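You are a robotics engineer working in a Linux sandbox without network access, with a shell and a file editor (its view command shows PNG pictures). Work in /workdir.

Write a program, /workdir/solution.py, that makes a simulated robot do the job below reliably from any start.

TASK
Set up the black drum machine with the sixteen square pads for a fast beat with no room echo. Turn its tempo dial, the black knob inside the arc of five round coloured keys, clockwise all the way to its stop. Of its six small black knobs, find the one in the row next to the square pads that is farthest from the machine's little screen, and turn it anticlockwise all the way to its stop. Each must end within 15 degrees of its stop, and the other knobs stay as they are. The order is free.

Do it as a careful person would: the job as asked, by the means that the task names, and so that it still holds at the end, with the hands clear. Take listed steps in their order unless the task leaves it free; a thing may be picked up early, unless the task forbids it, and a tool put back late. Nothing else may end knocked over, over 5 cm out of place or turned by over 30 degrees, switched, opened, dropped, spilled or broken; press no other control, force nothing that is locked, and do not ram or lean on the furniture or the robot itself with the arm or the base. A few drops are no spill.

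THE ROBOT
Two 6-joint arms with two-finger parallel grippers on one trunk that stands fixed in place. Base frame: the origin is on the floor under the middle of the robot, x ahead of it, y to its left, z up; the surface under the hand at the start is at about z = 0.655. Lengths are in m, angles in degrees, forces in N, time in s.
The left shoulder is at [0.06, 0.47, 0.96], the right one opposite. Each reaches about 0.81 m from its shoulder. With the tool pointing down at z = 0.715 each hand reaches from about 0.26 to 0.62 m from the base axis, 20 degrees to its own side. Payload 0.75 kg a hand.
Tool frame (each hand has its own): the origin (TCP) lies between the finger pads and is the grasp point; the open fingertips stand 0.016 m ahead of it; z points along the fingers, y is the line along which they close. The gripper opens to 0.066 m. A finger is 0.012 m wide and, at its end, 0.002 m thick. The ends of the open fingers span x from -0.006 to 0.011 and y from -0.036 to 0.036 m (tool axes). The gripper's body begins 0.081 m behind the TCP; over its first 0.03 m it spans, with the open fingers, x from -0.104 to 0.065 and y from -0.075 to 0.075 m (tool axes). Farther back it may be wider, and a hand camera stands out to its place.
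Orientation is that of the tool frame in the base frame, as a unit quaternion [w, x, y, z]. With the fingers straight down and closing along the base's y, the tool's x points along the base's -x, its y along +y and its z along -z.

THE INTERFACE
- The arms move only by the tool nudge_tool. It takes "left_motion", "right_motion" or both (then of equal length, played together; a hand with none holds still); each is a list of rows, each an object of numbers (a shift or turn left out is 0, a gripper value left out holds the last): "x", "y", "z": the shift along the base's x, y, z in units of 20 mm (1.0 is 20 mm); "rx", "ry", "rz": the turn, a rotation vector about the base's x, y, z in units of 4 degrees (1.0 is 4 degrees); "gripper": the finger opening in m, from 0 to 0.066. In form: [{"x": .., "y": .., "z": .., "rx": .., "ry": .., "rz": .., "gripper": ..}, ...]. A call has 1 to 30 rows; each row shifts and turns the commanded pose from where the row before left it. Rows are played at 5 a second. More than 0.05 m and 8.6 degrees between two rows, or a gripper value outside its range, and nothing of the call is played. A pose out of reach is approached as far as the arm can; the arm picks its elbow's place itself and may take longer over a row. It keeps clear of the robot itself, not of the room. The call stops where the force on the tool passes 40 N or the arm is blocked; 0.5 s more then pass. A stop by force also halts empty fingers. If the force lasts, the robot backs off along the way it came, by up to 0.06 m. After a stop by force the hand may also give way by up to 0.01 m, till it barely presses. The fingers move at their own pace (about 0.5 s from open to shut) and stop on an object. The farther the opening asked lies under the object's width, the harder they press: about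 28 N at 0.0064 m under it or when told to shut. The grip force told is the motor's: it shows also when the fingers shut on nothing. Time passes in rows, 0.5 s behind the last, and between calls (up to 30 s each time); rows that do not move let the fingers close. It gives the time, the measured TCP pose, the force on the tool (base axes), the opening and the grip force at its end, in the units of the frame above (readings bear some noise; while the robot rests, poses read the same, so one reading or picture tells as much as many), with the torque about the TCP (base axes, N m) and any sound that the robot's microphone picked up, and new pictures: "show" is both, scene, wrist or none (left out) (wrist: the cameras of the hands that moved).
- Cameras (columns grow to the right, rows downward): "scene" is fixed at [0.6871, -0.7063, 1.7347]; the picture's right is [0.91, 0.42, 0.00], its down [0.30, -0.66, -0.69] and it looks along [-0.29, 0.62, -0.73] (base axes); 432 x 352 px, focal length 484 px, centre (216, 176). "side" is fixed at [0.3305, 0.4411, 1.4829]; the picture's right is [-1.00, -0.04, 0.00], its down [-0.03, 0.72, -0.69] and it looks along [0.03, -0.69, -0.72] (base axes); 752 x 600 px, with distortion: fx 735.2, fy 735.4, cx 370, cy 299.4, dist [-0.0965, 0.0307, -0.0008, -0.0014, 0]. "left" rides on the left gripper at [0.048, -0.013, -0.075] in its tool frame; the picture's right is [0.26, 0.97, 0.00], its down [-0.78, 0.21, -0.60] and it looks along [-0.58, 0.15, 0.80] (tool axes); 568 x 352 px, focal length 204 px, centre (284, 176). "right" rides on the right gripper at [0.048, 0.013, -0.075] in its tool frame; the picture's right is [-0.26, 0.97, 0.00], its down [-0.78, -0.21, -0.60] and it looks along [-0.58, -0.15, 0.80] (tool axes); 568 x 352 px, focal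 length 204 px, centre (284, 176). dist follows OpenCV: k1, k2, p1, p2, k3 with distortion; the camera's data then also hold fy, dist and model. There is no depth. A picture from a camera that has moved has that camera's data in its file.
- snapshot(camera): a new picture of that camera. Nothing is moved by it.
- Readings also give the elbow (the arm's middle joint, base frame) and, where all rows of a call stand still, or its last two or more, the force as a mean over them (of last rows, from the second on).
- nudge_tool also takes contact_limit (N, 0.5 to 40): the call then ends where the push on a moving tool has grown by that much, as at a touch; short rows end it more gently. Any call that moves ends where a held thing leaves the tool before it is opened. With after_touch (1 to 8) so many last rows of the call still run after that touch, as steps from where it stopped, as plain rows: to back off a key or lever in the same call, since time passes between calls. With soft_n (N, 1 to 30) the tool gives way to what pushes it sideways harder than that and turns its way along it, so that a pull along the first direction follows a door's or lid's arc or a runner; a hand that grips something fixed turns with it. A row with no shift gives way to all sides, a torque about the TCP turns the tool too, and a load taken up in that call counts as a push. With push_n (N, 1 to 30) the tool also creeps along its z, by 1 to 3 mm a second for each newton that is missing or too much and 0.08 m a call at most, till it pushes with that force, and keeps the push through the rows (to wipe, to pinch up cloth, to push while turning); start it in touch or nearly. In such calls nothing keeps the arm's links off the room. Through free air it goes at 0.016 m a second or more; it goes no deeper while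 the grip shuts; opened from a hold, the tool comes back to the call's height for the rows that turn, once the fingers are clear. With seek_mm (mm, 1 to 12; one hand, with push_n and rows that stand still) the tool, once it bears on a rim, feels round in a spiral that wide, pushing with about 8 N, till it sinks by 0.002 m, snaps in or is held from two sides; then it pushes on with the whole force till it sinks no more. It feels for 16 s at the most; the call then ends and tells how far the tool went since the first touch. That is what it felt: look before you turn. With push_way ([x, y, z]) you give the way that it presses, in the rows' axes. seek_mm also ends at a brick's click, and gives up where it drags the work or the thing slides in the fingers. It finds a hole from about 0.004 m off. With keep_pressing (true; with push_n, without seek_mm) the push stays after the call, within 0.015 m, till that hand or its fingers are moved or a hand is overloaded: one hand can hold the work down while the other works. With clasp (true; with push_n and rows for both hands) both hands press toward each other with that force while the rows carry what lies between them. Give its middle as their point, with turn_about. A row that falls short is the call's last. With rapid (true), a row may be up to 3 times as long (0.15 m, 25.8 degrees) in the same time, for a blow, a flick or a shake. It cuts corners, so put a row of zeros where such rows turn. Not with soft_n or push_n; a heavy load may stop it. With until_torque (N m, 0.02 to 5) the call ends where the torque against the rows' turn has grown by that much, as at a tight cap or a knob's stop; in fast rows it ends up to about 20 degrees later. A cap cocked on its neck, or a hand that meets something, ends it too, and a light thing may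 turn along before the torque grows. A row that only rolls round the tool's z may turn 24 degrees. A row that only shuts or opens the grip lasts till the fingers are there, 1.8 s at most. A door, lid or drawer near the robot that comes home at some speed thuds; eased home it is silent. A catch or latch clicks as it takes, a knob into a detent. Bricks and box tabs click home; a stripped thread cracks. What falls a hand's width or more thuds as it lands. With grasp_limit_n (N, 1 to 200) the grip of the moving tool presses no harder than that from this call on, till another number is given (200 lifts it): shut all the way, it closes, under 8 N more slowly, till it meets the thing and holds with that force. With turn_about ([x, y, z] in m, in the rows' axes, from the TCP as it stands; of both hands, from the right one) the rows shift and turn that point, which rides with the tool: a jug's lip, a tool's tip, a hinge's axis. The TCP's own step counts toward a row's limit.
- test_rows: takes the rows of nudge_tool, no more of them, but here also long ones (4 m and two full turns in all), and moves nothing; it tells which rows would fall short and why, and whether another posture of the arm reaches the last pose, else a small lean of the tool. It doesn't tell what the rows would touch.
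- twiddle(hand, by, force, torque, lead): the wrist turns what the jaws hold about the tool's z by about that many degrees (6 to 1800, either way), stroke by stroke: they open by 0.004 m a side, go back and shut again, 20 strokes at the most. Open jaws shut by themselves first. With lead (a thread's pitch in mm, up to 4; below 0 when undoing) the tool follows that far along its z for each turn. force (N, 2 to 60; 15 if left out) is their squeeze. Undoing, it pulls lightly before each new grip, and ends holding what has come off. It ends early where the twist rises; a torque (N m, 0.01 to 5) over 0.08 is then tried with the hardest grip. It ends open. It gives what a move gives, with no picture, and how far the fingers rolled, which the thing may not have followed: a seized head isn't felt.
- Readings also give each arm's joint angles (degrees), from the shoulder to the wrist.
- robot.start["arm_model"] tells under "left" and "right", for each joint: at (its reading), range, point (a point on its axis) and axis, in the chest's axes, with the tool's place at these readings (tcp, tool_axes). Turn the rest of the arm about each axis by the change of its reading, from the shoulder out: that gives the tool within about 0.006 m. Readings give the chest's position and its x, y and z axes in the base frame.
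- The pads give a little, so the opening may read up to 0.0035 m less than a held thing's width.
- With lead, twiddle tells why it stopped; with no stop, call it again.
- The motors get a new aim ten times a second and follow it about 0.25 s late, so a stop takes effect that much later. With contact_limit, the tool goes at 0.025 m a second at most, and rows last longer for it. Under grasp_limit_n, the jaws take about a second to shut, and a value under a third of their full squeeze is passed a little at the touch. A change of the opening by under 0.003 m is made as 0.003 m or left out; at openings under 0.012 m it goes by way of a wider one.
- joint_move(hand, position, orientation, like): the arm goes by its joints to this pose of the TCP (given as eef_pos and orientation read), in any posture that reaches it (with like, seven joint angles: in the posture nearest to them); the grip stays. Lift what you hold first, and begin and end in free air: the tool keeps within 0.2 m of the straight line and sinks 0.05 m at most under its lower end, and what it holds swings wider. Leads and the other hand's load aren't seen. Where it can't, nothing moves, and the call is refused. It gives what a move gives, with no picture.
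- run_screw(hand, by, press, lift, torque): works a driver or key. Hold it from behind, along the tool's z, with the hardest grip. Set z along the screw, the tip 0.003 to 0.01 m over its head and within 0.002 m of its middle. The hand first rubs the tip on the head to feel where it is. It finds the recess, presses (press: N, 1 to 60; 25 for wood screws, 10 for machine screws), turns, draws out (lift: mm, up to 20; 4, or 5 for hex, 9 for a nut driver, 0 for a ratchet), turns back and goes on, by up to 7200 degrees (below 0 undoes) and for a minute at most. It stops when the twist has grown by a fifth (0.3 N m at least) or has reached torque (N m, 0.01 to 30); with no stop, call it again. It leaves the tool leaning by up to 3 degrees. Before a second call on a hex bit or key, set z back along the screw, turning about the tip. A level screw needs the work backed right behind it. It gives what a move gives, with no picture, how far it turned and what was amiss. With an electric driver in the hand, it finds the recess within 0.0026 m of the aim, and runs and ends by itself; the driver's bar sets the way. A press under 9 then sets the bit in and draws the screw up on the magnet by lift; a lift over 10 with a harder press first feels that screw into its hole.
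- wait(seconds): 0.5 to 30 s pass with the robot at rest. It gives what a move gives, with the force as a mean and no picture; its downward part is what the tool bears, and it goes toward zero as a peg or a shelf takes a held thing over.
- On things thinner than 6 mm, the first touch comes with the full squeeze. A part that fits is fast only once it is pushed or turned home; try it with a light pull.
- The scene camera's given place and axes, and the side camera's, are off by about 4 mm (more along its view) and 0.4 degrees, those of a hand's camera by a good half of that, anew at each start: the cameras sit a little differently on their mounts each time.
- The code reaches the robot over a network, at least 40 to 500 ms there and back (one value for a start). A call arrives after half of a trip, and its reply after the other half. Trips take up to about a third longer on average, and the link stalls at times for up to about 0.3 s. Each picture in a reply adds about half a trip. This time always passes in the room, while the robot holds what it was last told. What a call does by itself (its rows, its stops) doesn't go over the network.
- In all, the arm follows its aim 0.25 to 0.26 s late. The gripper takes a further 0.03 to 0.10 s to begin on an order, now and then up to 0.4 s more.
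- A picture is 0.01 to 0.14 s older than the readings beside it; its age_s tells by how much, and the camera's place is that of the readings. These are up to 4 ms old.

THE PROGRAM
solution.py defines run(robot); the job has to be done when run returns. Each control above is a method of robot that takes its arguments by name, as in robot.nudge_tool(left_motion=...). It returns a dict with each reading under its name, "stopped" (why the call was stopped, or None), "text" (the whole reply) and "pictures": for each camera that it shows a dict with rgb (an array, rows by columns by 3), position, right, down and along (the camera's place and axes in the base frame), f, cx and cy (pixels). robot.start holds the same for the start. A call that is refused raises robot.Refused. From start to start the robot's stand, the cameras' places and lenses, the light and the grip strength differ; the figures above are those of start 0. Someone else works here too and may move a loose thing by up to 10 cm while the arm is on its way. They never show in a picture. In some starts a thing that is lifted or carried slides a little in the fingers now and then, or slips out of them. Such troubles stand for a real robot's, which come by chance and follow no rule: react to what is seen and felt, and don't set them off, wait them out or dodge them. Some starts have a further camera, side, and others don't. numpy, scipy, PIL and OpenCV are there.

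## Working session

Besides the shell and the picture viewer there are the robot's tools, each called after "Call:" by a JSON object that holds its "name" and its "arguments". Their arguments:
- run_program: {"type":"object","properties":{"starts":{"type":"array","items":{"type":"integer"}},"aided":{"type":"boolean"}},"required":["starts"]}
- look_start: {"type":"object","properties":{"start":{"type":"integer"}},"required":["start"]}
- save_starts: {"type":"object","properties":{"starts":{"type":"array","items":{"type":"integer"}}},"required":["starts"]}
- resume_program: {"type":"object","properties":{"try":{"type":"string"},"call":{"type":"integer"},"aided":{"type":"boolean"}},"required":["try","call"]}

Start 0 reads:
time: 0.0
left_eef_pos: [0.2813, 0.0704, 1.0482]
left_orientation: [-0.003, 0.002, 1.0, 0.006]
left_force: [0.0, -0.5, 0.7]
left_ft_torque: [-0.05, 0.0, 0.0]
left_width: 0.066
left_finger_force: 0.0
left_joint angles: [61.0, 20.4, 0.0, 64.3, 0.0, 96.1, 60.8]
left_elbow: [0.1381, 0.33, 1.2199]
right_eef_pos: [0.3029, -0.1835, 1.0738]
right_orientation: [-0.003, 0.0, 1.0, -0.004]
right_force: [0.2, 0.5, -0.4]
right_ft_torque: [0.03, -0.02, -0.02]
right_width: 0.066
right_finger_force: 0.1
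right_joint angles: [49.7, 3.6, 0.0, 83.0, 0.0, 94.0, 49.7]
right_elbow: [0.11, -0.4101, 1.2561]
chest position: [0.0002, 0.0001, 0.96]
chest axes: [[1.0, -0.0002, 0.0], [0.0002, 1.0, 0.0], [0.0, 0.0, 1.0]]
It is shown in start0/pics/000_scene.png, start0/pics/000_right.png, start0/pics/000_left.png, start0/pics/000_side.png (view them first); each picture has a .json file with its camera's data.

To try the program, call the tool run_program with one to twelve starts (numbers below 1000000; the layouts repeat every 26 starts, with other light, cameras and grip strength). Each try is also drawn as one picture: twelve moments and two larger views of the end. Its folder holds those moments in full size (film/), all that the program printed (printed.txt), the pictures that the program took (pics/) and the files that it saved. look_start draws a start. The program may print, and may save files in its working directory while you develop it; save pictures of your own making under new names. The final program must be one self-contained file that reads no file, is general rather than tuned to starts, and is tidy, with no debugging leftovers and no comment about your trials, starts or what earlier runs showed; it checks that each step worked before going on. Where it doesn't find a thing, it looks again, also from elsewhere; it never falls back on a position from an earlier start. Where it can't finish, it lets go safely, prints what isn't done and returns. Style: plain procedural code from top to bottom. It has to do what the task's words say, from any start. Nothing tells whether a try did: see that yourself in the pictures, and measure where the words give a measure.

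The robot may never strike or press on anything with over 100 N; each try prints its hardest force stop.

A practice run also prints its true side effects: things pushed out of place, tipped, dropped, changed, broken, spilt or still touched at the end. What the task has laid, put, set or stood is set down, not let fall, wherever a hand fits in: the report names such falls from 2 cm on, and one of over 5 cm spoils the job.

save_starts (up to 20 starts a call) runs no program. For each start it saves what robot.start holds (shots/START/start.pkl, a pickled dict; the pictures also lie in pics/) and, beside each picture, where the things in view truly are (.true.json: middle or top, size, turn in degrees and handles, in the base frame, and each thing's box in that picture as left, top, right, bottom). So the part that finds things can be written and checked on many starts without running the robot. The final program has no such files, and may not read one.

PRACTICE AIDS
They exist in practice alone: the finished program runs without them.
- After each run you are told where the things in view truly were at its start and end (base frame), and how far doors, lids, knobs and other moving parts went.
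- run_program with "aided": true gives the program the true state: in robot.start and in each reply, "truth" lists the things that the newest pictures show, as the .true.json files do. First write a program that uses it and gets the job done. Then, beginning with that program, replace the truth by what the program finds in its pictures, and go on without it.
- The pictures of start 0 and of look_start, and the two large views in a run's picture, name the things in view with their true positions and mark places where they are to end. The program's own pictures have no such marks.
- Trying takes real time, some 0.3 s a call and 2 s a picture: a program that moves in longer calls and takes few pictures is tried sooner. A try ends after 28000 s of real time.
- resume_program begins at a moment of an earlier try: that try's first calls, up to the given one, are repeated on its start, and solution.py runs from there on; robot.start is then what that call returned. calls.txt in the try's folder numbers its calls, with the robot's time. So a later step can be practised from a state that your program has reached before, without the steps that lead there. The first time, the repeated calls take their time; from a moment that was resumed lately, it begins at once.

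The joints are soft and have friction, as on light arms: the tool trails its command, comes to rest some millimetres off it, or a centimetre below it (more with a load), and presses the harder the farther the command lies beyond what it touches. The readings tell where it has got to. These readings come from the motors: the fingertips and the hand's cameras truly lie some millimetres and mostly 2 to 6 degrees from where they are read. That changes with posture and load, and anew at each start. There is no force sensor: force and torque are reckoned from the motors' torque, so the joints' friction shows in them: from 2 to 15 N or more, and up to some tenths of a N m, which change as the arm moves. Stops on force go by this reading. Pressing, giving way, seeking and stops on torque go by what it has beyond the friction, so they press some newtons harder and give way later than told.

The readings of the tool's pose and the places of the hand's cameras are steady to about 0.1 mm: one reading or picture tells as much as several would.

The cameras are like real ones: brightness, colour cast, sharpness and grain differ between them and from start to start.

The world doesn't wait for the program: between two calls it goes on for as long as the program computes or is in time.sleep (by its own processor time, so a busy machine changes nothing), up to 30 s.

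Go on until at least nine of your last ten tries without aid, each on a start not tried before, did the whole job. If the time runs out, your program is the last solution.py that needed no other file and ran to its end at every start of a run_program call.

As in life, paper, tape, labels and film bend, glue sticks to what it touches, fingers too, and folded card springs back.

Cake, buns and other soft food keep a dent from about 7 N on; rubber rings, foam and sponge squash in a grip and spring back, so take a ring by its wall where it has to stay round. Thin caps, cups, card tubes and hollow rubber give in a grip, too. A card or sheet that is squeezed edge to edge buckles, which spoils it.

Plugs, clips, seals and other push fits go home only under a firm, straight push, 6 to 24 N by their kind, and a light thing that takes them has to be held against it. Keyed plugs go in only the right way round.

```bash
cd /workdir; ls -laR . | head -50; cat start0/pics/*.json; nproc; free -g; python3 -c "import cv2, scipy, numpy; print(cv2.__version__, scipy.__version__, numpy.__version__)"; python3 --version; pip list 2>/dev/null
```

```text
.:
total 16
drwxr-xr-x  4 agent agent 4096 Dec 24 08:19 .
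drwxr-xr-x 22 root  root  4096 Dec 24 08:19 ..
drwxr-xr-x  2 agent agent 4096 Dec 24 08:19 pics
drwxr-xr-x  3 agent agent 4096 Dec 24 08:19 start0

./pics:
total 8
drwxr-xr-x 2 agent agent 4096 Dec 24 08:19 .
drwxr-xr-x 4 agent agent 4096 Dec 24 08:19 ..

./start0:
total 12
drwxr-xr-x 3 agent agent 4096 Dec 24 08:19 .
drwxr-xr-x 4 agent agent 4096 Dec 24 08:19 ..
drwxr-xr-x 2 agent agent 4096 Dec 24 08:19 pics

./start0/pics:
total 1624
drwxr-xr-x 2 agent agent   4096 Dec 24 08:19 .
drwxr-xr-x 3 agent agent   4096 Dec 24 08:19 ..
-rw-r--r-- 1 agent agent    196 Jan  1  1970 000_left.json
-rw-r--r-- 1 agent agent 312705 Jan  1  1970 000_left.png
-rw-r--r-- 1 agent agent    200 Jan  1  1970 000_right.json
-rw-r--r-- 1 agent agent 316135 Jan  1  1970 000_right.png
-rw-r--r-- 1 agent agent    198 Jan  1  1970 000_scene.json
-rw-r--r-- 1 agent agent 275462 Jan  1  1970 000_scene.png
-rw-r--r-- 1 agent agent    277 Jan  1  1970 000_side.json
-rw-r--r-- 1 agent agent 724487 Jan  1  1970 000_side.png
{"position": [0.2329, 0.0572, 1.1237], "right": [-0.2535, 0.9672, 0.0131], "down": [0.7796, 0.1962, 0.5947], "along": [0.5728, 0.161, -0.8038], "f": 204.3, "cx": 284.0, "cy": 176.0, "age_s": 0.09}{"position": [0.2564, -0.1711, 1.1488], "right": [0.2554, 0.9668, -0.0091], "down": [0.7789, -0.2002, 0.5943], "along": [0.5728, -0.1588, -0.8042], "f": 204.3, "cx": 284.0, "cy": 176.0, "age_s": 0.07}{"position": [0.6871, -0.7063, 1.7347], "right": [0.9087, 0.4174, 0.0], "down": [0.3037, -0.6611, -0.6861], "along": [-0.2864, 0.6234, -0.7275], "f": 483.6, "cx": 216.0, "cy": 176.0, "age_s": 0.077}{"position": [0.3305, 0.4411, 1.4829], "right": [-0.9993, -0.0381, 0.0], "down": [-0.0274, 0.719, -0.6945], "along": [0.0265, -0.694, -0.7195], "f": 735.2, "cx": 370.0, "cy": 299.4, "fy": 735.4, "dist":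 [-0.0965, 0.0307, -0.0008, -0.0014, 0], "model": "radial", "age_s": 0.067}2
               total        used        free      shared  buff/cache   available
Mem:               3           0           3           0           0           3
Swap:              0           0           0
4.12.0 1.16.1 2.3.5
Python 3.13.15
```

View /workdir/start0/pics/000_scene.png

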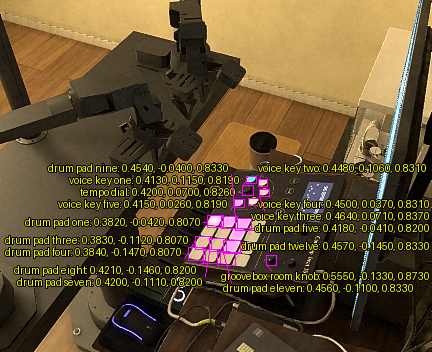

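View /workdir/start0/pics/000_right.png

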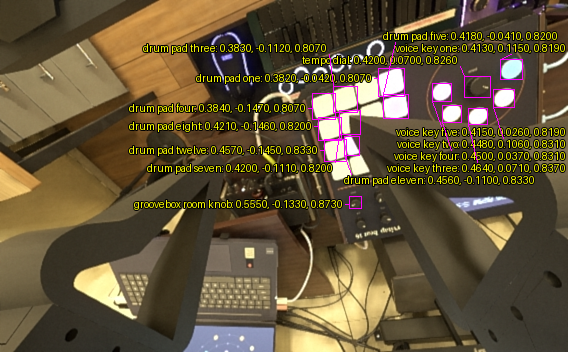

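View /workdir/start0/pics/000_left.png

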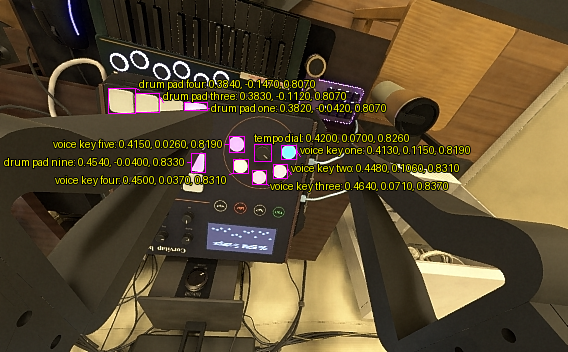

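View /workdir/start0/pics/000_side.png

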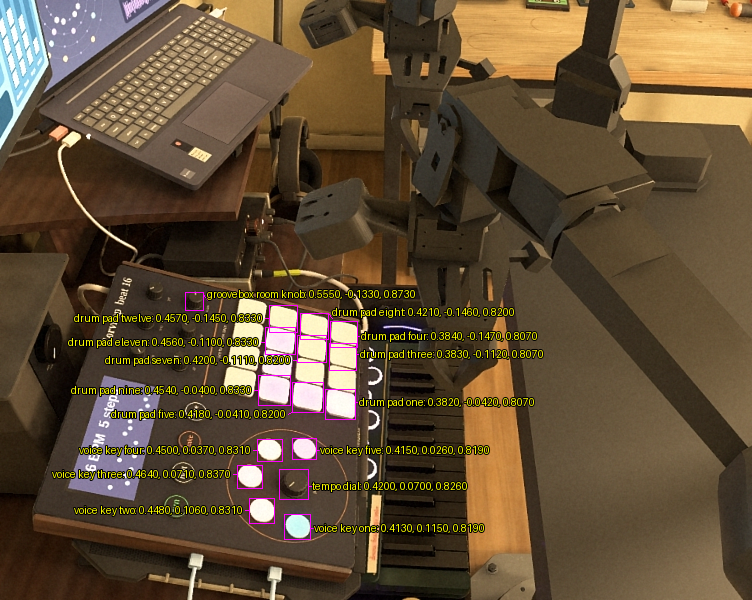

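Call:
{"name": "save_starts", "arguments": {"starts": [0,1,2,3,4,5,6,7,8,9,10,11,12,13,14,15,16,17,18,19]}}

```text
shots/0: start.pkl, pics/000_scene.true.json, pics/000_right.true.json, pics/000_left.true.json, pics/000_side.true.json
shots/1: start.pkl, pics/000_scene.true.json, pics/000_right.true.json, pics/000_left.true.json, pics/000_side.true.json
shots/2: start.pkl, pics/000_scene.true.json, pics/000_right.true.json, pics/000_left.true.json, pics/000_side.true.json
shots/3: start.pkl, pics/000_scene.true.json, pics/000_right.true.json, pics/000_left.true.json, pics/000_side.true.json
shots/4: start.pkl, pics/000_scene.true.json, pics/000_right.true.json, pics/000_left.true.json, pics/000_side.true.json
shots/5: start.pkl, pics/000_scene.true.json, pics/000_right.true.json, pics/000_left.true.json, pics/000_side.true.json
shots/6: start.pkl, pics/000_scene.true.json, pics/000_right.true.json, pics/000_left.true.json, pics/000_side.true.json
shots/7: start.pkl, pics/000_scene.true.json, pics/000_right.true.json, pics/000_left.true.json, pics/000_side.true.json
shots/8: start.pkl, pics/000_scene.true.json, pics/000_right.true.json, pics/000_left.true.json, pics/000_side.true.json
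shots/9: start.pkl, pics/000_scene.true.json, pics/000_right.true.json, pics/000_left.true.json, pics/000_side.true.json
shots/10: start.pkl, pics/000_scene.true.json, pics/000_right.true.json, pics/000_left.true.json, pics/000_side.true.json
shots/11: start.pkl, pics/000_scene.true.json, pics/000_right.true.json, pics/000_left.true.json, pics/000_side.true.json
shots/12: start.pkl, pics/000_scene.true.json, pics/000_right.true.json, pics/000_left.true.json, pics/000_side.true.json
shots/13: start.pkl, pics/000_scene.true.json, pics/000_right.true.json, pics/000_left.true.json, pics/000_side.true.json
shots/14: start.pkl, pics/000_scene.true.json, pics/000_right.true.json, pics/000_left.true.json, pics/000_side.true.json
shots/15: start.pkl, pics/000_scene.true.json, pics/000_right.true.json, pics/000_left.true.json, pics/000_side.true.json
shots/16: start.pkl, pics/000_scene.true.json, pics/000_right.true.json, pics/000_left.true.json, pics/000_side.true.json
shots/17: start.pkl, pics/000_scene.true.json, pics/000_right.true.json, pics/000_left.true.json, pics/000_side.true.json
shots/18: start.pkl, pics/000_scene.true.json, pics/000_right.true.json, pics/000_left.true.json, pics/000_side.true.json
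shots/19: start.pkl, pics/000_scene.true.json, pics/000_right.true.json, pics/000_left.true.json, pics/000_side.true.json
```

```bash
cd /workdir; ls -R shots | head -40; ls pics | head
```

```text
shots:
0
1
10
11
12
13
14
15
16
17
18
19
2
3
4
5
6
7
8
9

shots/0:
pics
start.pkl

shots/0/pics:
000_left.json
000_left.png
000_left.true.json
000_right.json
000_right.png
000_right.true.json
000_scene.json
000_scene.png
000_scene.true.json
000_side.json
000_side.png
000_side.true.json
```

```bash
cd /workdir; cat shots/0/pics/000_side.true.json; echo; python3 -c "
import pickle,numpy as np
d=pickle.load(open('shots/0/start.pkl','rb'))
for k,v in d.items():
    if k=='pictures':
        for c,p in v.items(): print(c,{a:(b if a!='rgb' else (b.shape,b.dtype)) for a,b in p.items()})
    else: print(k,':',v)
"
```

```text
{"time_s": 0.0, "things": [{"name": "tempo dial", "centre": [0.42, 0.07, 0.826], "handles": [[0.42, 0.07, 0.827]], "moves": "turns", "axis": [0.33, 0.01, -0.94], "pivot": [0.422, 0.07, 0.82], "now": 81.0, "shut_open": [0.0, 270.0], "box": [279, 469, 308, 499]}, {"name": "groovebox room knob", "centre": [0.555, -0.133, 0.873], "handles": [[0.554, -0.133, 0.874]], "moves": "turns", "axis": [0.33, 0.01, -0.94], "pivot": [0.557, -0.133, 0.866], "now": 210.0, "shut_open": [0.0, 270.0], "box": [185, 292, 203, 310]}, {"name": "voice key one", "centre": [0.413, 0.115, 0.819], "handles": [[0.413, 0.115, 0.82]], "moves": "slides", "axis": [0.33, 0.01, -0.94], "now": -0.0, "shut_open": [0.0, 0.002], "box": [284, 514, 310, 539]}, {"name": "voice key five", "centre": [0.415, 0.026, 0.819], "handles": [[0.415, 0.026, 0.82]], "moves": "slides", "axis": [0.33, 0.01, -0.94], "now": -0.0, "shut_open": [0.0, 0.002], "box": [292, 438, 316, 459]}, {"name": "voice key two", "centre":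 [0.448, 0.106, 0.831], "handles": [[0.448, 0.106, 0.833]], "moves": "slides", "axis": [0.33, 0.01, -0.94], "now": -0.0, "shut_open": [0.0, 0.002], "box": [249, 498, 274, 523]}, {"name": "voice key four", "centre": [0.45, 0.037, 0.831], "handles": [[0.449, 0.037, 0.833]], "moves": "slides", "axis": [0.33, 0.01, -0.94], "now": -0.0, "shut_open": [0.0, 0.002], "box": [257, 439, 282, 461]}, {"name": "voice key three", "centre": [0.464, 0.071, 0.837], "handles": [[0.464, 0.071, 0.838]], "moves": "slides", "axis": [0.33, 0.01, -0.94], "now": -0.0, "shut_open": [0.0, 0.002], "box": [237, 465, 262, 488]}, {"name": "drum pad four", "centre": [0.384, -0.147, 0.807], "handles": [[0.384, -0.147, 0.809]], "moves": "slides", "axis": [0.33, 0.01, -0.94], "now": -0.0, "shut_open": [0.0, 0.002], "box": [330, 321, 357, 347]}, {"name": "drum pad eight", "centre": [0.421, -0.146, 0.82], "handles": [[0.42, -0.146, 0.822]], "moves": "slides", "axis": [0.33, 0.01, -0.94], "now": -0.0, "shut_open": [0.0, 0.002], "box": [300, 313, 328, 339]}, {"name": "drum pad one", "centre": [0.382, -0.042, 0.807], "handles": [[0.381, -0.042, 0.809]], "moves": "slides", "axis": [0.33, 0.01, -0.94], "now": -0.0, "shut_open": [0.0, 0.002], "box": [325, 389, 355, 419]}, {"name": "drum pad three", "centre": [0.383, -0.112, 0.807], "handles": [[0.383, -0.112, 0.809]], "moves": "slides", "axis": [0.33, 0.01, -0.94], "now": -0.0, "shut_open": [0.0, 0.002], "box": [329, 343, 356, 370]}, {"name": "drum pad twelve", "centre": [0.457, -0.145, 0.833], "handles": [[0.456, -0.145, 0.835]], "moves": "slides", "axis": [0.33, 0.01, -0.94], "now": -0.0, "shut_open": [0.0, 0.002], "box": [269, 305, 297, 332]}, {"name": "drum pad seven", "centre": [0.42, -0.111, 0.82], "handles": [[0.419, -0.111, 0.822]], "moves": "slides", "axis":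 [0.33, 0.01, -0.94], "now": -0.0, "shut_open": [0.0, 0.002], "box": [297, 335, 326, 362]}, {"name": "drum pad five", "centre": [0.418, -0.041, 0.82], "handles": [[0.417, -0.041, 0.822]], "moves": "slides", "axis": [0.33, 0.01, -0.94], "now": -0.0, "shut_open": [0.0, 0.002], "box": [292, 382, 323, 412]}, {"name": "drum pad eleven", "centre": [0.456, -0.11, 0.833], "handles": [[0.455, -0.11, 0.835]], "moves": "slides", "axis": [0.33, 0.01, -0.94], "now": -0.0, "shut_open": [0.0, 0.002], "box": [265, 327, 295, 354]}, {"name": "drum pad nine", "centre": [0.454, -0.04, 0.833], "handles": [[0.454, -0.04, 0.835]], "moves": "slides", "axis": [0.33, 0.01, -0.94], "now": -0.0, "shut_open": [0.0, 0.002], "box": [258, 375, 290, 405]}]}
stopped : None
text : time: 0.0
left_eef_pos: [0.2813, 0.0704, 1.0482]
left_orientation: [-0.003, 0.002, 1.0, 0.006]
left_force: [0.0, -0.5, 0.7]
left_ft_torque: [-0.05, 0.0, 0.0]
left_width: 0.066
left_finger_force: 0.0
left_joint angles: [61.0, 20.4, 0.0, 64.3, 0.0, 96.1, 60.8]
left_elbow: [0.1381, 0.33, 1.2199]
right_eef_pos: [0.3029, -0.1835, 1.0738]
right_orientation: [-0.003, 0.0, 1.0, -0.004]
right_force: [0.2, 0.5, -0.4]
right_ft_torque: [0.03, -0.02, -0.02]
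right_width: 0.066
right_finger_force: 0.1
right_joint angles: [49.7, 3.6, 0.0, 83.0, 0.0, 94.0, 49.7]
right_elbow: [0.11, -0.4101, 1.2561]
chest position: [0.0002, 0.0001, 0.96]
chest axes: [[1.0, -0.0002, 0.0], [0.0002, 1.0, 0.0], [0.0, 0.0, 1.0]]
time : 0.0
left_eef_pos : [0.2813, 0.0704, 1.0482]
left_orientation : [-0.003, 0.002, 1.0, 0.006]
left_force : [0.0, -0.5, 0.7]
left_ft_torque : [-0.05, 0.0, 0.0]
left_width : 0.066
left_finger_force : 0.0
left_joint angles : [61.0, 20.4, 0.0, 64.3, 0.0, 96.1, 60.8]
left_elbow : [0.1381, 0.33, 1.2199]
right_eef_pos : [0.3029, -0.1835, 1.0738]
right_orientation : [-0.003, 0.0, 1.0, -0.004]
right_force : [0.2, 0.5, -0.4]
right_ft_torque : [0.03, -0.02, -0.02]
right_width : 0.066
right_finger_force : 0.1
right_joint angles : [49.7, 3.6, 0.0, 83.0, 0.0, 94.0, 49.7]
right_elbow : [0.11, -0.4101, 1.2561]
chest position : [0.0002, 0.0001, 0.96]
chest axes : [[1.0, -0.0002, 0.0], [0.0002, 1.0, 0.0], [0.0, 0.0, 1.0]]
scene {'position': array([ 0.6871, -0.7063,  1.7347]), 'right': array([0.9087, 0.4174, 0.    ]), 'down': array([ 0.3037, -0.6611, -0.6861]), 'along': array([-0.2864,  0.6234, -0.7275]), 'f': 483.6, 'cx': 216.0, 'cy': 176.0, 'age_s': 0.077, 'rgb': ((352, 432, 3), dtype('uint8'))}
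right {'position': array([ 0.2564, -0.1711,  1.1488]), 'right': array([ 0.2554,  0.9668, -0.0091]), 'down': array([ 0.7789, -0.2002,  0.5943]), 'along': array([ 0.5728, -0.1588, -0.8042]), 'f': 204.3, 'cx': 284.0, 'cy': 176.0, 'age_s': 0.07, 'rgb': ((352, 568, 3), dtype('uint8'))}
left {'position': array([0.2329, 0.0572, 1.1237]), 'right': array([-0.2535,  0.9672,  0.0131]), 'down': array([0.7796, 0.1962, 0.5947]), 'along': array([ 0.5728,  0.161 , -0.8038]), 'f': 204.3, 'cx': 284.0, 'cy': 176.0, 'age_s': 0.09, 'rgb': ((352, 568, 3), dtype('uint8'))}
side {'position': array([0.3305, 0.4411, 1.4829]), 'right': array([-0.9993, -0.0381,  0.    ]), 'down': array([-0.0274,  0.719 , -0.6945]), 'along': array([ 0.0265, -0.694 , -0.7195]), 'f': 735.2, 'cx': 370.0, 'cy': 299.4, 'fy': 735.4, 'dist': array([-0.0965,  0.0307, -0.0008, -0.0014,  0.    ]), 'model': 'radial', 'age_s': 0.067, 'rgb': ((600, 752, 3), dtype('uint8'))}
arm_model : {'left': {'at': [61.02, 20.43, 0.0, 64.26, 0.01, 96.05, 60.82], 'range': [[-175.0, 175.0], [-104.0, 70.0], [0.0, 0.0], [2.0, 178.0], [-175.0, 175.0], [-105.0, 126.0], [-175.0, 175.0]], 'point': [[0.06, 0.47, -0.048], [0.06, 0.47, 0.0], [0.06, 0.47, 0.0], [0.1378, 0.3296, 0.2603], [0.2343, 0.1554, 0.2788], [0.2825, 0.0682, 0.2881], [0.2818, 0.0694, 0.1833]], 'axis': [[0.0, 0.0, -1.0], [0.8748, 0.4845, 0.0], [0.0, 0.0, 0.0], [0.8748, 0.4845, 0.0], [-0.4824, 0.871, -0.0924], [0.8748, 0.4845, -0.0002], [0.0065, -0.0114, 0.9999]], 'slides': [False, False, False, False, False, False, False], 'tcp': [0.2813, 0.0705, 0.0883], 'tool_axes': [[-1.0, 0.0026, 0.0057], [0.0027, 0.9999, 0.0114], [-0.0057, 0.0114, -0.9999]]}, 'right': {'at': [49.72, 3.59, 0.0, 83.02, -0.03, 94.0, 49.65], 'range': [[-175.0, 175.0], [-104.0, 70.0], [0.0, 0.0], [2.0, 178.0], [-175.0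, 175.0], [-105.0, 126.0], [-175.0, 175.0]], 'point': [[0.06, -0.47, -0.0481], [0.06, -0.47, 0.0], [0.06, -0.47, 0.0], [0.1106, -0.4103, 0.2957], [0.2396, -0.258, 0.3075], [0.3042, -0.1819, 0.3134], [0.3035, -0.1827, 0.2087]], 'axis': [[0.0, 0.0, 1.0], [-0.7629, 0.6465, 0.0], [0.0, 0.0, 0.0], [-0.7629, 0.6465, 0.0], [0.6453, 0.7616, 0.0592], [-0.7629, 0.6465, -0.0005], [-0.0065, -0.0083, -0.9999]], 'slides': [False, False, False, False, False, False, False], 'tcp': [0.3029, -0.1835, 0.1137], 'tool_axes': [[-1.0, -0.0004, 0.0057], [-0.0004, 1.0, -0.0083], [-0.0057, -0.0083, -0.9999]]}}
```

View /workdir/shots/0/pics/000_side.png

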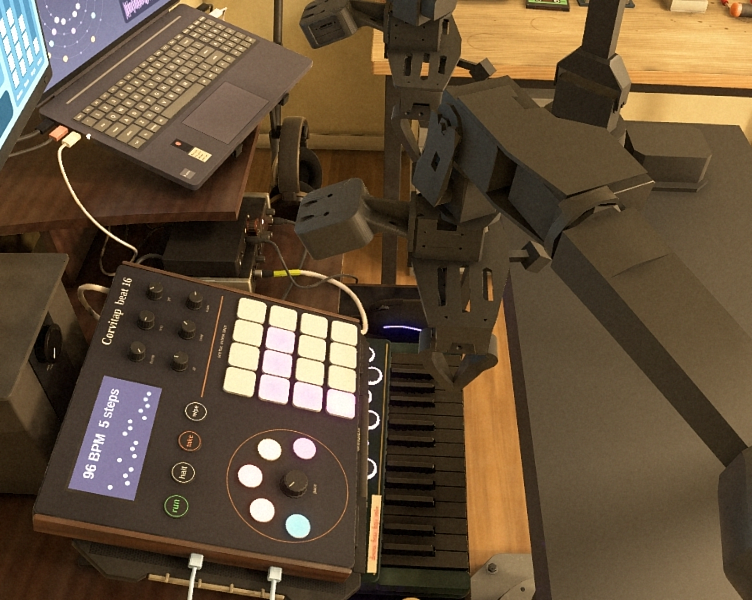

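Call:
{"name": "save_starts", "arguments": {"starts": [20,21,22,23,24,25,26,27,28,29,30,31,32,33,34,35,36,37,38,39]}}

```text
shots/20: start.pkl, pics/000_scene.true.json, pics/000_right.true.json, pics/000_left.true.json, pics/000_side.true.json
shots/21: start.pkl, pics/000_scene.true.json, pics/000_right.true.json, pics/000_left.true.json, pics/000_side.true.json
shots/22: start.pkl, pics/000_scene.true.json, pics/000_right.true.json, pics/000_left.true.json, pics/000_side.true.json
shots/23: start.pkl, pics/000_scene.true.json, pics/000_right.true.json, pics/000_left.true.json, pics/000_side.true.json
shots/24: start.pkl, pics/000_scene.true.json, pics/000_right.true.json, pics/000_left.true.json, pics/000_side.true.json
shots/25: start.pkl, pics/000_scene.true.json, pics/000_right.true.json, pics/000_left.true.json, pics/000_side.true.json
shots/26: start.pkl, pics/000_scene.true.json, pics/000_right.true.json, pics/000_left.true.json, pics/000_side.true.json
shots/27: start.pkl, pics/000_scene.true.json, pics/000_right.true.json, pics/000_left.true.json, pics/000_side.true.json
shots/28: start.pkl, pics/000_scene.true.json, pics/000_right.true.json, pics/000_left.true.json, pics/000_side.true.json
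shots/29: start.pkl, pics/000_scene.true.json, pics/000_right.true.json, pics/000_left.true.json, pics/000_side.true.json
shots/30: start.pkl, pics/000_scene.true.json, pics/000_right.true.json, pics/000_left.true.json, pics/000_side.true.json
shots/31: start.pkl, pics/000_scene.true.json, pics/000_right.true.json, pics/000_left.true.json, pics/000_side.true.json
shots/32: start.pkl, pics/000_scene.true.json, pics/000_right.true.json, pics/000_left.true.json, pics/000_side.true.json
shots/33: start.pkl, pics/000_scene.true.json, pics/000_right.true.json, pics/000_left.true.json, pics/000_side.true.json
shots/34: start.pkl, pics/000_scene.true.json, pics/000_right.true.json, pics/000_left.true.json, pics/000_side.true.json
shots/35: start.pkl, pics/000_scene.true.json, pics/000_right.true.json, pics/000_left.true.json, pics/000_side.true.json
shots/36: start.pkl, pics/000_scene.true.json, pics/000_right.true.json, pics/000_left.true.json, pics/000_side.true.json
shots/37: start.pkl, pics/000_scene.true.json, pics/000_right.true.json, pics/000_left.true.json, pics/000_side.true.json
shots/38: start.pkl, pics/000_scene.true.json, pics/000_right.true.json, pics/000_left.true.json, pics/000_side.true.json
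shots/39: start.pkl, pics/000_scene.true.json, pics/000_right.true.json, pics/000_left.true.json, pics/000_side.true.json
```

```bash
cd /workdir; mkdir -p dev; cat > dev/common.py <<'E'
import pickle,json,glob,numpy as np,cv2
def load(s): return pickle.load(open(f'/workdir/shots/{s}/start.pkl','rb'))
def truth(s):
    T={}
    for f in glob.glob(f'/workdir/shots/{s}/pics/*.true.json'):
        for t in json.load(open(f))['things']: T[t['name']]=t
    return T
def montage(ims,cols,path,labels=None):
    h=max(i.shape[0] for i in ims); w=max(i.shape[1] for i in ims)
    rows=(len(ims)+cols-1)//cols
    M=np.zeros((rows*h,cols*w,3),np.uint8)
    for k,i in enumerate(ims):
        i=np.ascontiguousarray(i).copy()
        if labels: cv2.putText(i,str(labels[k]),(3,15),0,0.5,(0,255,0),1)
        M[k//cols*h:k//cols*h+i.shape[0],k%cols*w:k%cols*w+i.shape[1]]=i
    cv2.imwrite(path,M[...,::-1])
E
cd dev; python3 -c "
from common import *
names=set()
for s in range(40):
    d=load(s);T=truth(s);names|=set(T)
    a=T.get('tempo dial');b=T.get('groovebox room knob')
    print(s,list(d['pictures']),a and (a['pivot'],a['axis'],a['now']),b and (b['pivot'],b['now']),d['left_eef_pos'],d['right_eef_pos'],d['chest position'])
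print(names)
montage([load(s)['pictures']['scene']['rgb'] for s in range(12)],4,'m_scene.png',list(range(12)))
montage([load(s)['pictures']['left']['rgb'] for s in range(12)],3,'m_left.png',list(range(12)))
montage([load(s)['pictures']['right']['rgb'] for s in range(12)],3,'m_right.png',list(range(12)))
"
```

```text
0 ['scene', 'right', 'left', 'side'] ([0.422, 0.07, 0.82], [0.33, 0.01, -0.94], 81.0) ([0.557, -0.133, 0.866], 210.0) [0.2813, 0.0704, 1.0482] [0.3029, -0.1835, 1.0738] [0.0002, 0.0001, 0.96]
1 ['scene', 'right', 'left', 'side'] ([0.472, 0.121, 0.82], [0.33, 0.01, -0.94], 81.0) ([0.607, -0.083, 0.866], 210.0) [0.3099, 0.1706, 1.1027] [0.3327, -0.1219, 1.0015] [-0.0001, -0.0, 0.9602]
2 ['scene', 'right', 'left', 'side'] ([0.422, 0.12, 0.82], [0.33, 0.01, -0.94], 81.0) ([0.557, -0.083, 0.866], 210.0) [0.3237, 0.1434, 1.0085] [0.3868, -0.158, 0.9782] [0.0, -0.0, 0.96]
3 ['scene', 'right', 'left', 'side'] ([0.422, 0.071, 0.82], [0.33, 0.01, -0.94], 81.0) ([0.557, -0.133, 0.866], 210.0) [0.3428, 0.0887, 0.9982] [0.2644, -0.1182, 1.0759] [-0.0001, 0.0002, 0.9599]
4 ['scene', 'right', 'left', 'side'] ([0.472, 0.12, 0.82], [0.33, 0.01, -0.94], 81.0) ([0.607, -0.083, 0.866], 210.0) [0.2617, 0.1259, 1.0889] [0.3202, -0.1512, 1.068] [0.0002, -0.0001, 0.96]
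5 ['scene', 'right', 'left', 'side'] ([0.422, 0.12, 0.82], [0.33, 0.01, -0.94], 81.0) ([0.557, -0.083, 0.866], 210.0) [0.334, 0.1189, 1.0526] [0.3369, -0.1089, 0.9778] [0.0, -0.0002, 0.9599]
6 ['scene', 'right', 'left', 'side'] ([0.422, 0.07, 0.82], [0.33, 0.01, -0.94], 81.0) ([0.557, -0.133, 0.866], 210.0) [0.2649, 0.1202, 1.0733] [0.3209, -0.1496, 1.035] [-0.0, -0.0001, 0.9599]
7 ['scene', 'right', 'left', 'side'] ([0.472, 0.12, 0.82], [0.33, 0.01, -0.94], 81.0) ([0.607, -0.083, 0.866], 210.0) [0.3282, 0.1337, 1.0216] [0.3913, -0.1472, 0.9785] [-0.0001, 0.0001, 0.9601]
8 ['scene', 'right', 'left', 'side'] ([0.422, 0.121, 0.82], [0.33, 0.01, -0.94], 81.0) ([0.557, -0.083, 0.866], 210.0) [0.3185, 0.1549, 1.0641] [0.2781, -0.0815, 1.0675] [-0.0, 0.0001, 0.96]
9 ['scene', 'right', 'left', 'side'] ([0.422, 0.071, 0.82], [0.33, 0.01, -0.94], 81.0) ([0.557, -0.133, 0.866], 210.0) [0.3416, 0.094, 0.9781] [0.3212, -0.1489, 1.0544] [0.0, 0.0001, 0.96]
10 ['scene', 'right', 'left', 'side'] ([0.472, 0.121, 0.82], [0.33, 0.01, -0.94], 81.0) ([0.607, -0.083, 0.866], 210.0) [0.3306, 0.1278, 1.0048] [0.3336, -0.1178, 1.0177] [0.0, 0.0, 0.9598]
11 ['scene', 'right', 'left', 'side'] ([0.422, 0.12, 0.82], [0.33, 0.01, -0.94], 81.0) ([0.557, -0.083, 0.866], 210.0) [0.3225, 0.1476, 1.0551] [0.3223, -0.1463, 1.0032] [-0.0, 0.0, 0.9601]
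12 ['scene', 'right', 'left', 'side'] ([0.472, 0.12, 0.82], [0.33, 0.01, -0.94], 81.0) ([0.607, -0.083, 0.866], 210.0) [0.3731, 0.1895, 0.9996] [0.2615, -0.1249, 1.094] [0.0, -0.0001, 0.96]
13 ['scene', 'right', 'left', 'side'] ([0.422, 0.12, 0.82], [0.33, 0.01, -0.94], 81.0) ([0.557, -0.083, 0.866], 210.0) [0.3245, 0.1426, 1.0456] [0.272, -0.1012, 1.0695] [-0.0, 0.0001, 0.9601]
14 ['scene', 'right', 'left', 'side'] ([0.472, 0.121, 0.82], [0.33, 0.01, -0.94], 81.0) ([0.607, -0.083, 0.866], 210.0) [0.3626, 0.209, 1.0434] [0.3229, -0.1449, 0.9994] [0.0, 0.0, 0.96]
15 ['scene', 'right', 'left', 'side'] ([0.422, 0.12, 0.82], [0.33, 0.01, -0.94], 81.0) ([0.557, -0.083, 0.866], 210.0) [0.4141, 0.2435, 1.0213] [0.3872, -0.1573, 0.9781] [-0.0001, -0.0001, 0.96]
16 ['scene', 'right', 'left', 'side'] ([0.422, 0.12, 0.82], [0.33, 0.01, -0.94], 81.0) ([0.557, -0.083, 0.866], 210.0) [0.266, 0.1156, 1.0868] [0.271, -0.1027, 1.0639] [0.0001, -0.0001, 0.96]
17 ['scene', 'right', 'left', 'side'] ([0.422, 0.12, 0.82], [0.33, 0.01, -0.94], 81.0) ([0.557, -0.083, 0.866], 210.0) [0.3219, 0.1476, 1.0204] [0.3212, -0.1494, 1.0545] [0.0002, -0.0001, 0.9599]
18 ['scene', 'right', 'left', 'side'] ([0.422, 0.12, 0.82], [0.33, 0.01, -0.94], 81.0) ([0.557, -0.083, 0.866], 210.0) [0.3907, 0.2225, 1.0007] [0.2611, -0.1256, 1.0748] [0.0001, -0.0, 0.9601]
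19 ['scene', 'right', 'left', 'side'] ([0.422, 0.12, 0.82], [0.33, 0.01, -0.94], 81.0) ([0.557, -0.083, 0.866], 210.0) [0.2611, 0.126, 1.0994] [0.3361, -0.1103, 0.9785] [-0.0002, -0.0001, 0.9602]
20 ['scene', 'right', 'left', 'side'] ([0.422, 0.12, 0.82], [0.33, 0.01, -0.94], 81.0) ([0.557, -0.083, 0.866], 210.0) [0.331, 0.1265, 1.006] [0.3286, -0.132, 1.0533] [-0.0001, 0.0001, 0.9599]
21 ['scene', 'right', 'left', 'side'] ([0.422, 0.121, 0.82], [0.33, 0.01, -0.94], 81.0) ([0.557, -0.083, 0.866], 210.0) [0.3077, 0.1752, 1.059] [0.3316, -0.1251, 1.0198] [-0.0, -0.0001, 0.9601]
22 ['scene', 'right', 'left', 'side'] ([0.422, 0.121, 0.82], [0.33, 0.01, -0.94], 81.0) ([0.557, -0.083, 0.866], 210.0) [0.3602, 0.212, 1.0025] [0.3288, -0.131, 1.008] [0.0001, 0.0001, 0.9599]
23 ['scene', 'right', 'left', 'side'] ([0.422, 0.12, 0.82], [0.33, 0.01, -0.94], 81.0) ([0.557, -0.083, 0.866], 210.0) [0.2691, 0.1088, 1.0811] [0.2618, -0.1255, 1.0883] [0.0002, -0.0001, 0.9599]
24 ['scene', 'right', 'left', 'side'] ([0.422, 0.12, 0.82], [0.33, 0.01, -0.94], 81.0) ([0.557, -0.083, 0.866], 210.0) [0.329, 0.1322, 1.0455] [0.3238, -0.1424, 1.0444] [-0.0, 0.0001, 0.9599]
25 ['scene', 'right', 'left', 'side'] ([0.422, 0.121, 0.82], [0.33, 0.01, -0.94], 81.0) ([0.557, -0.083, 0.866], 210.0) [0.3247, 0.1416, 1.0052] [0.3408, -0.0954, 0.9775] [0.0001, -0.0002, 0.9601]
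26 ['scene', 'right', 'left', 'side'] ([0.422, 0.071, 0.82], [0.33, 0.01, -0.94], 81.0) ([0.557, -0.133, 0.866], 210.0) [0.3249, 0.1419, 1.0557] [0.3298, -0.1289, 1.0256] [0.0, -0.0001, 0.96]
27 ['scene', 'right', 'left', 'side'] ([0.472, 0.12, 0.82], [0.33, 0.01, -0.94], 81.0) ([0.607, -0.083, 0.866], 210.0) [0.3197, 0.1515, 1.0222] [0.3261, -0.1389, 1.0528] [-0.0001, 0.0, 0.96]
28 ['scene', 'right', 'left', 'side'] ([0.422, 0.12, 0.82], [0.33, 0.01, -0.94], 81.0) ([0.557, -0.083, 0.866], 210.0) [0.39, 0.2167, 1.0313] [0.3351, -0.1141, 1.0331] [0.0001, -0.0001, 0.9599]
29 ['scene', 'right', 'left', 'side'] ([0.422, 0.071, 0.82], [0.33, 0.01, -0.94], 81.0) ([0.557, -0.133, 0.866], 210.0) [0.2726, 0.0993, 1.0678] [0.3231, -0.1449, 1.0652] [-0.0001, 0.0001, 0.9601]
30 ['scene', 'right', 'left', 'side'] ([0.472, 0.12, 0.82], [0.33, 0.01, -0.94], 81.0) ([0.607, -0.083, 0.866], 210.0) [0.3107, 0.1711, 1.0775] [0.3362, -0.1095, 0.9778] [0.0001, -0.0, 0.9599]
31 ['scene', 'right', 'left', 'side'] ([0.422, 0.12, 0.82], [0.33, 0.01, -0.94], 81.0) ([0.557, -0.083, 0.866], 210.0) [0.2604, 0.1285, 1.0881] [0.2704, -0.1056, 1.0722] [0.0, -0.0001, 0.9601]
32 ['scene', 'right', 'left', 'side'] ([0.422, 0.07, 0.82], [0.33, 0.01, -0.94], 81.0) ([0.557, -0.133, 0.866], 210.0) [0.278, 0.0839, 1.0513] [0.3031, -0.1827, 1.074] [-0.0001, -0.0001, 0.9599]
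33 ['scene', 'right', 'left', 'side'] ([0.472, 0.12, 0.82], [0.33, 0.01, -0.94], 81.0) ([0.607, -0.083, 0.866], 210.0) [0.3134, 0.1653, 1.0407] [0.3355, -0.1129, 1.0271] [0.0001, -0.0, 0.9599]
34 ['scene', 'right', 'left', 'side'] ([0.422, 0.12, 0.82], [0.33, 0.01, -0.94], 81.0) ([0.557, -0.083, 0.866], 210.0) [0.3203, 0.1512, 1.0664] [0.3352, -0.1142, 1.0451] [-0.0001, -0.0001, 0.9602]
35 ['scene', 'right', 'left', 'side'] ([0.422, 0.07, 0.82], [0.33, 0.01, -0.94], 81.0) ([0.557, -0.133, 0.866], 210.0) [0.3377, 0.1067, 1.0339] [0.31, -0.1718, 1.0647] [0.0001, -0.0, 0.9599]
36 ['scene', 'right', 'left', 'side'] ([0.472, 0.121, 0.82], [0.33, 0.01, -0.94], 81.0) ([0.607, -0.083, 0.866], 210.0) [0.3258, 0.1403, 1.0404] [0.2771, -0.0847, 1.0586] [0.0002, -0.0, 0.9598]
37 ['scene', 'right', 'left', 'side'] ([0.422, 0.121, 0.82], [0.33, 0.01, -0.94], 81.0) ([0.557, -0.083, 0.866], 210.0) [0.3778, 0.18, 1.0005] [0.3349, -0.1143, 0.9783] [-0.0001, -0.0, 0.96]
38 ['scene', 'right', 'left', 'side'] ([0.472, 0.121, 0.82], [0.33, 0.01, -0.94], 81.0) ([0.607, -0.083, 0.866], 210.0) [0.3165, 0.1595, 1.0338] [0.3405, -0.0958, 1.0328] [-0.0001, 0.0, 0.96]
39 ['scene', 'right', 'left', 'side'] ([0.422, 0.12, 0.82], [0.33, 0.01, -0.94], 81.0) ([0.557, -0.083, 0.866], 210.0) [0.3259, 0.139, 1.035] [0.3325, -0.1221, 1.0474] [-0.0002, 0.0001, 0.9599]
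{'tempo dial', 'drum pad eleven', 'drum pad fifteen', 'groovebox', 'groovebox run key', 'voice key one', 'drum pad sixteen', 'groovebox wipe key', 'drum pad four', 'drum pad five', 'voice key five', 'drum pad fourteen', 'groovebox take key', 'drum pad thirteen', 'drum pad two', 'drum pad ten', 'voice key two', 'groovebox halt key', 'drum pad twelve', 'drum pad eight', 'voice key four', 'drum pad one', 'drum pad six', 'cooling stand', 'voice key three', 'drum pad nine', 'drum pad three', 'groovebox room knob', 'drum pad seven'}
```

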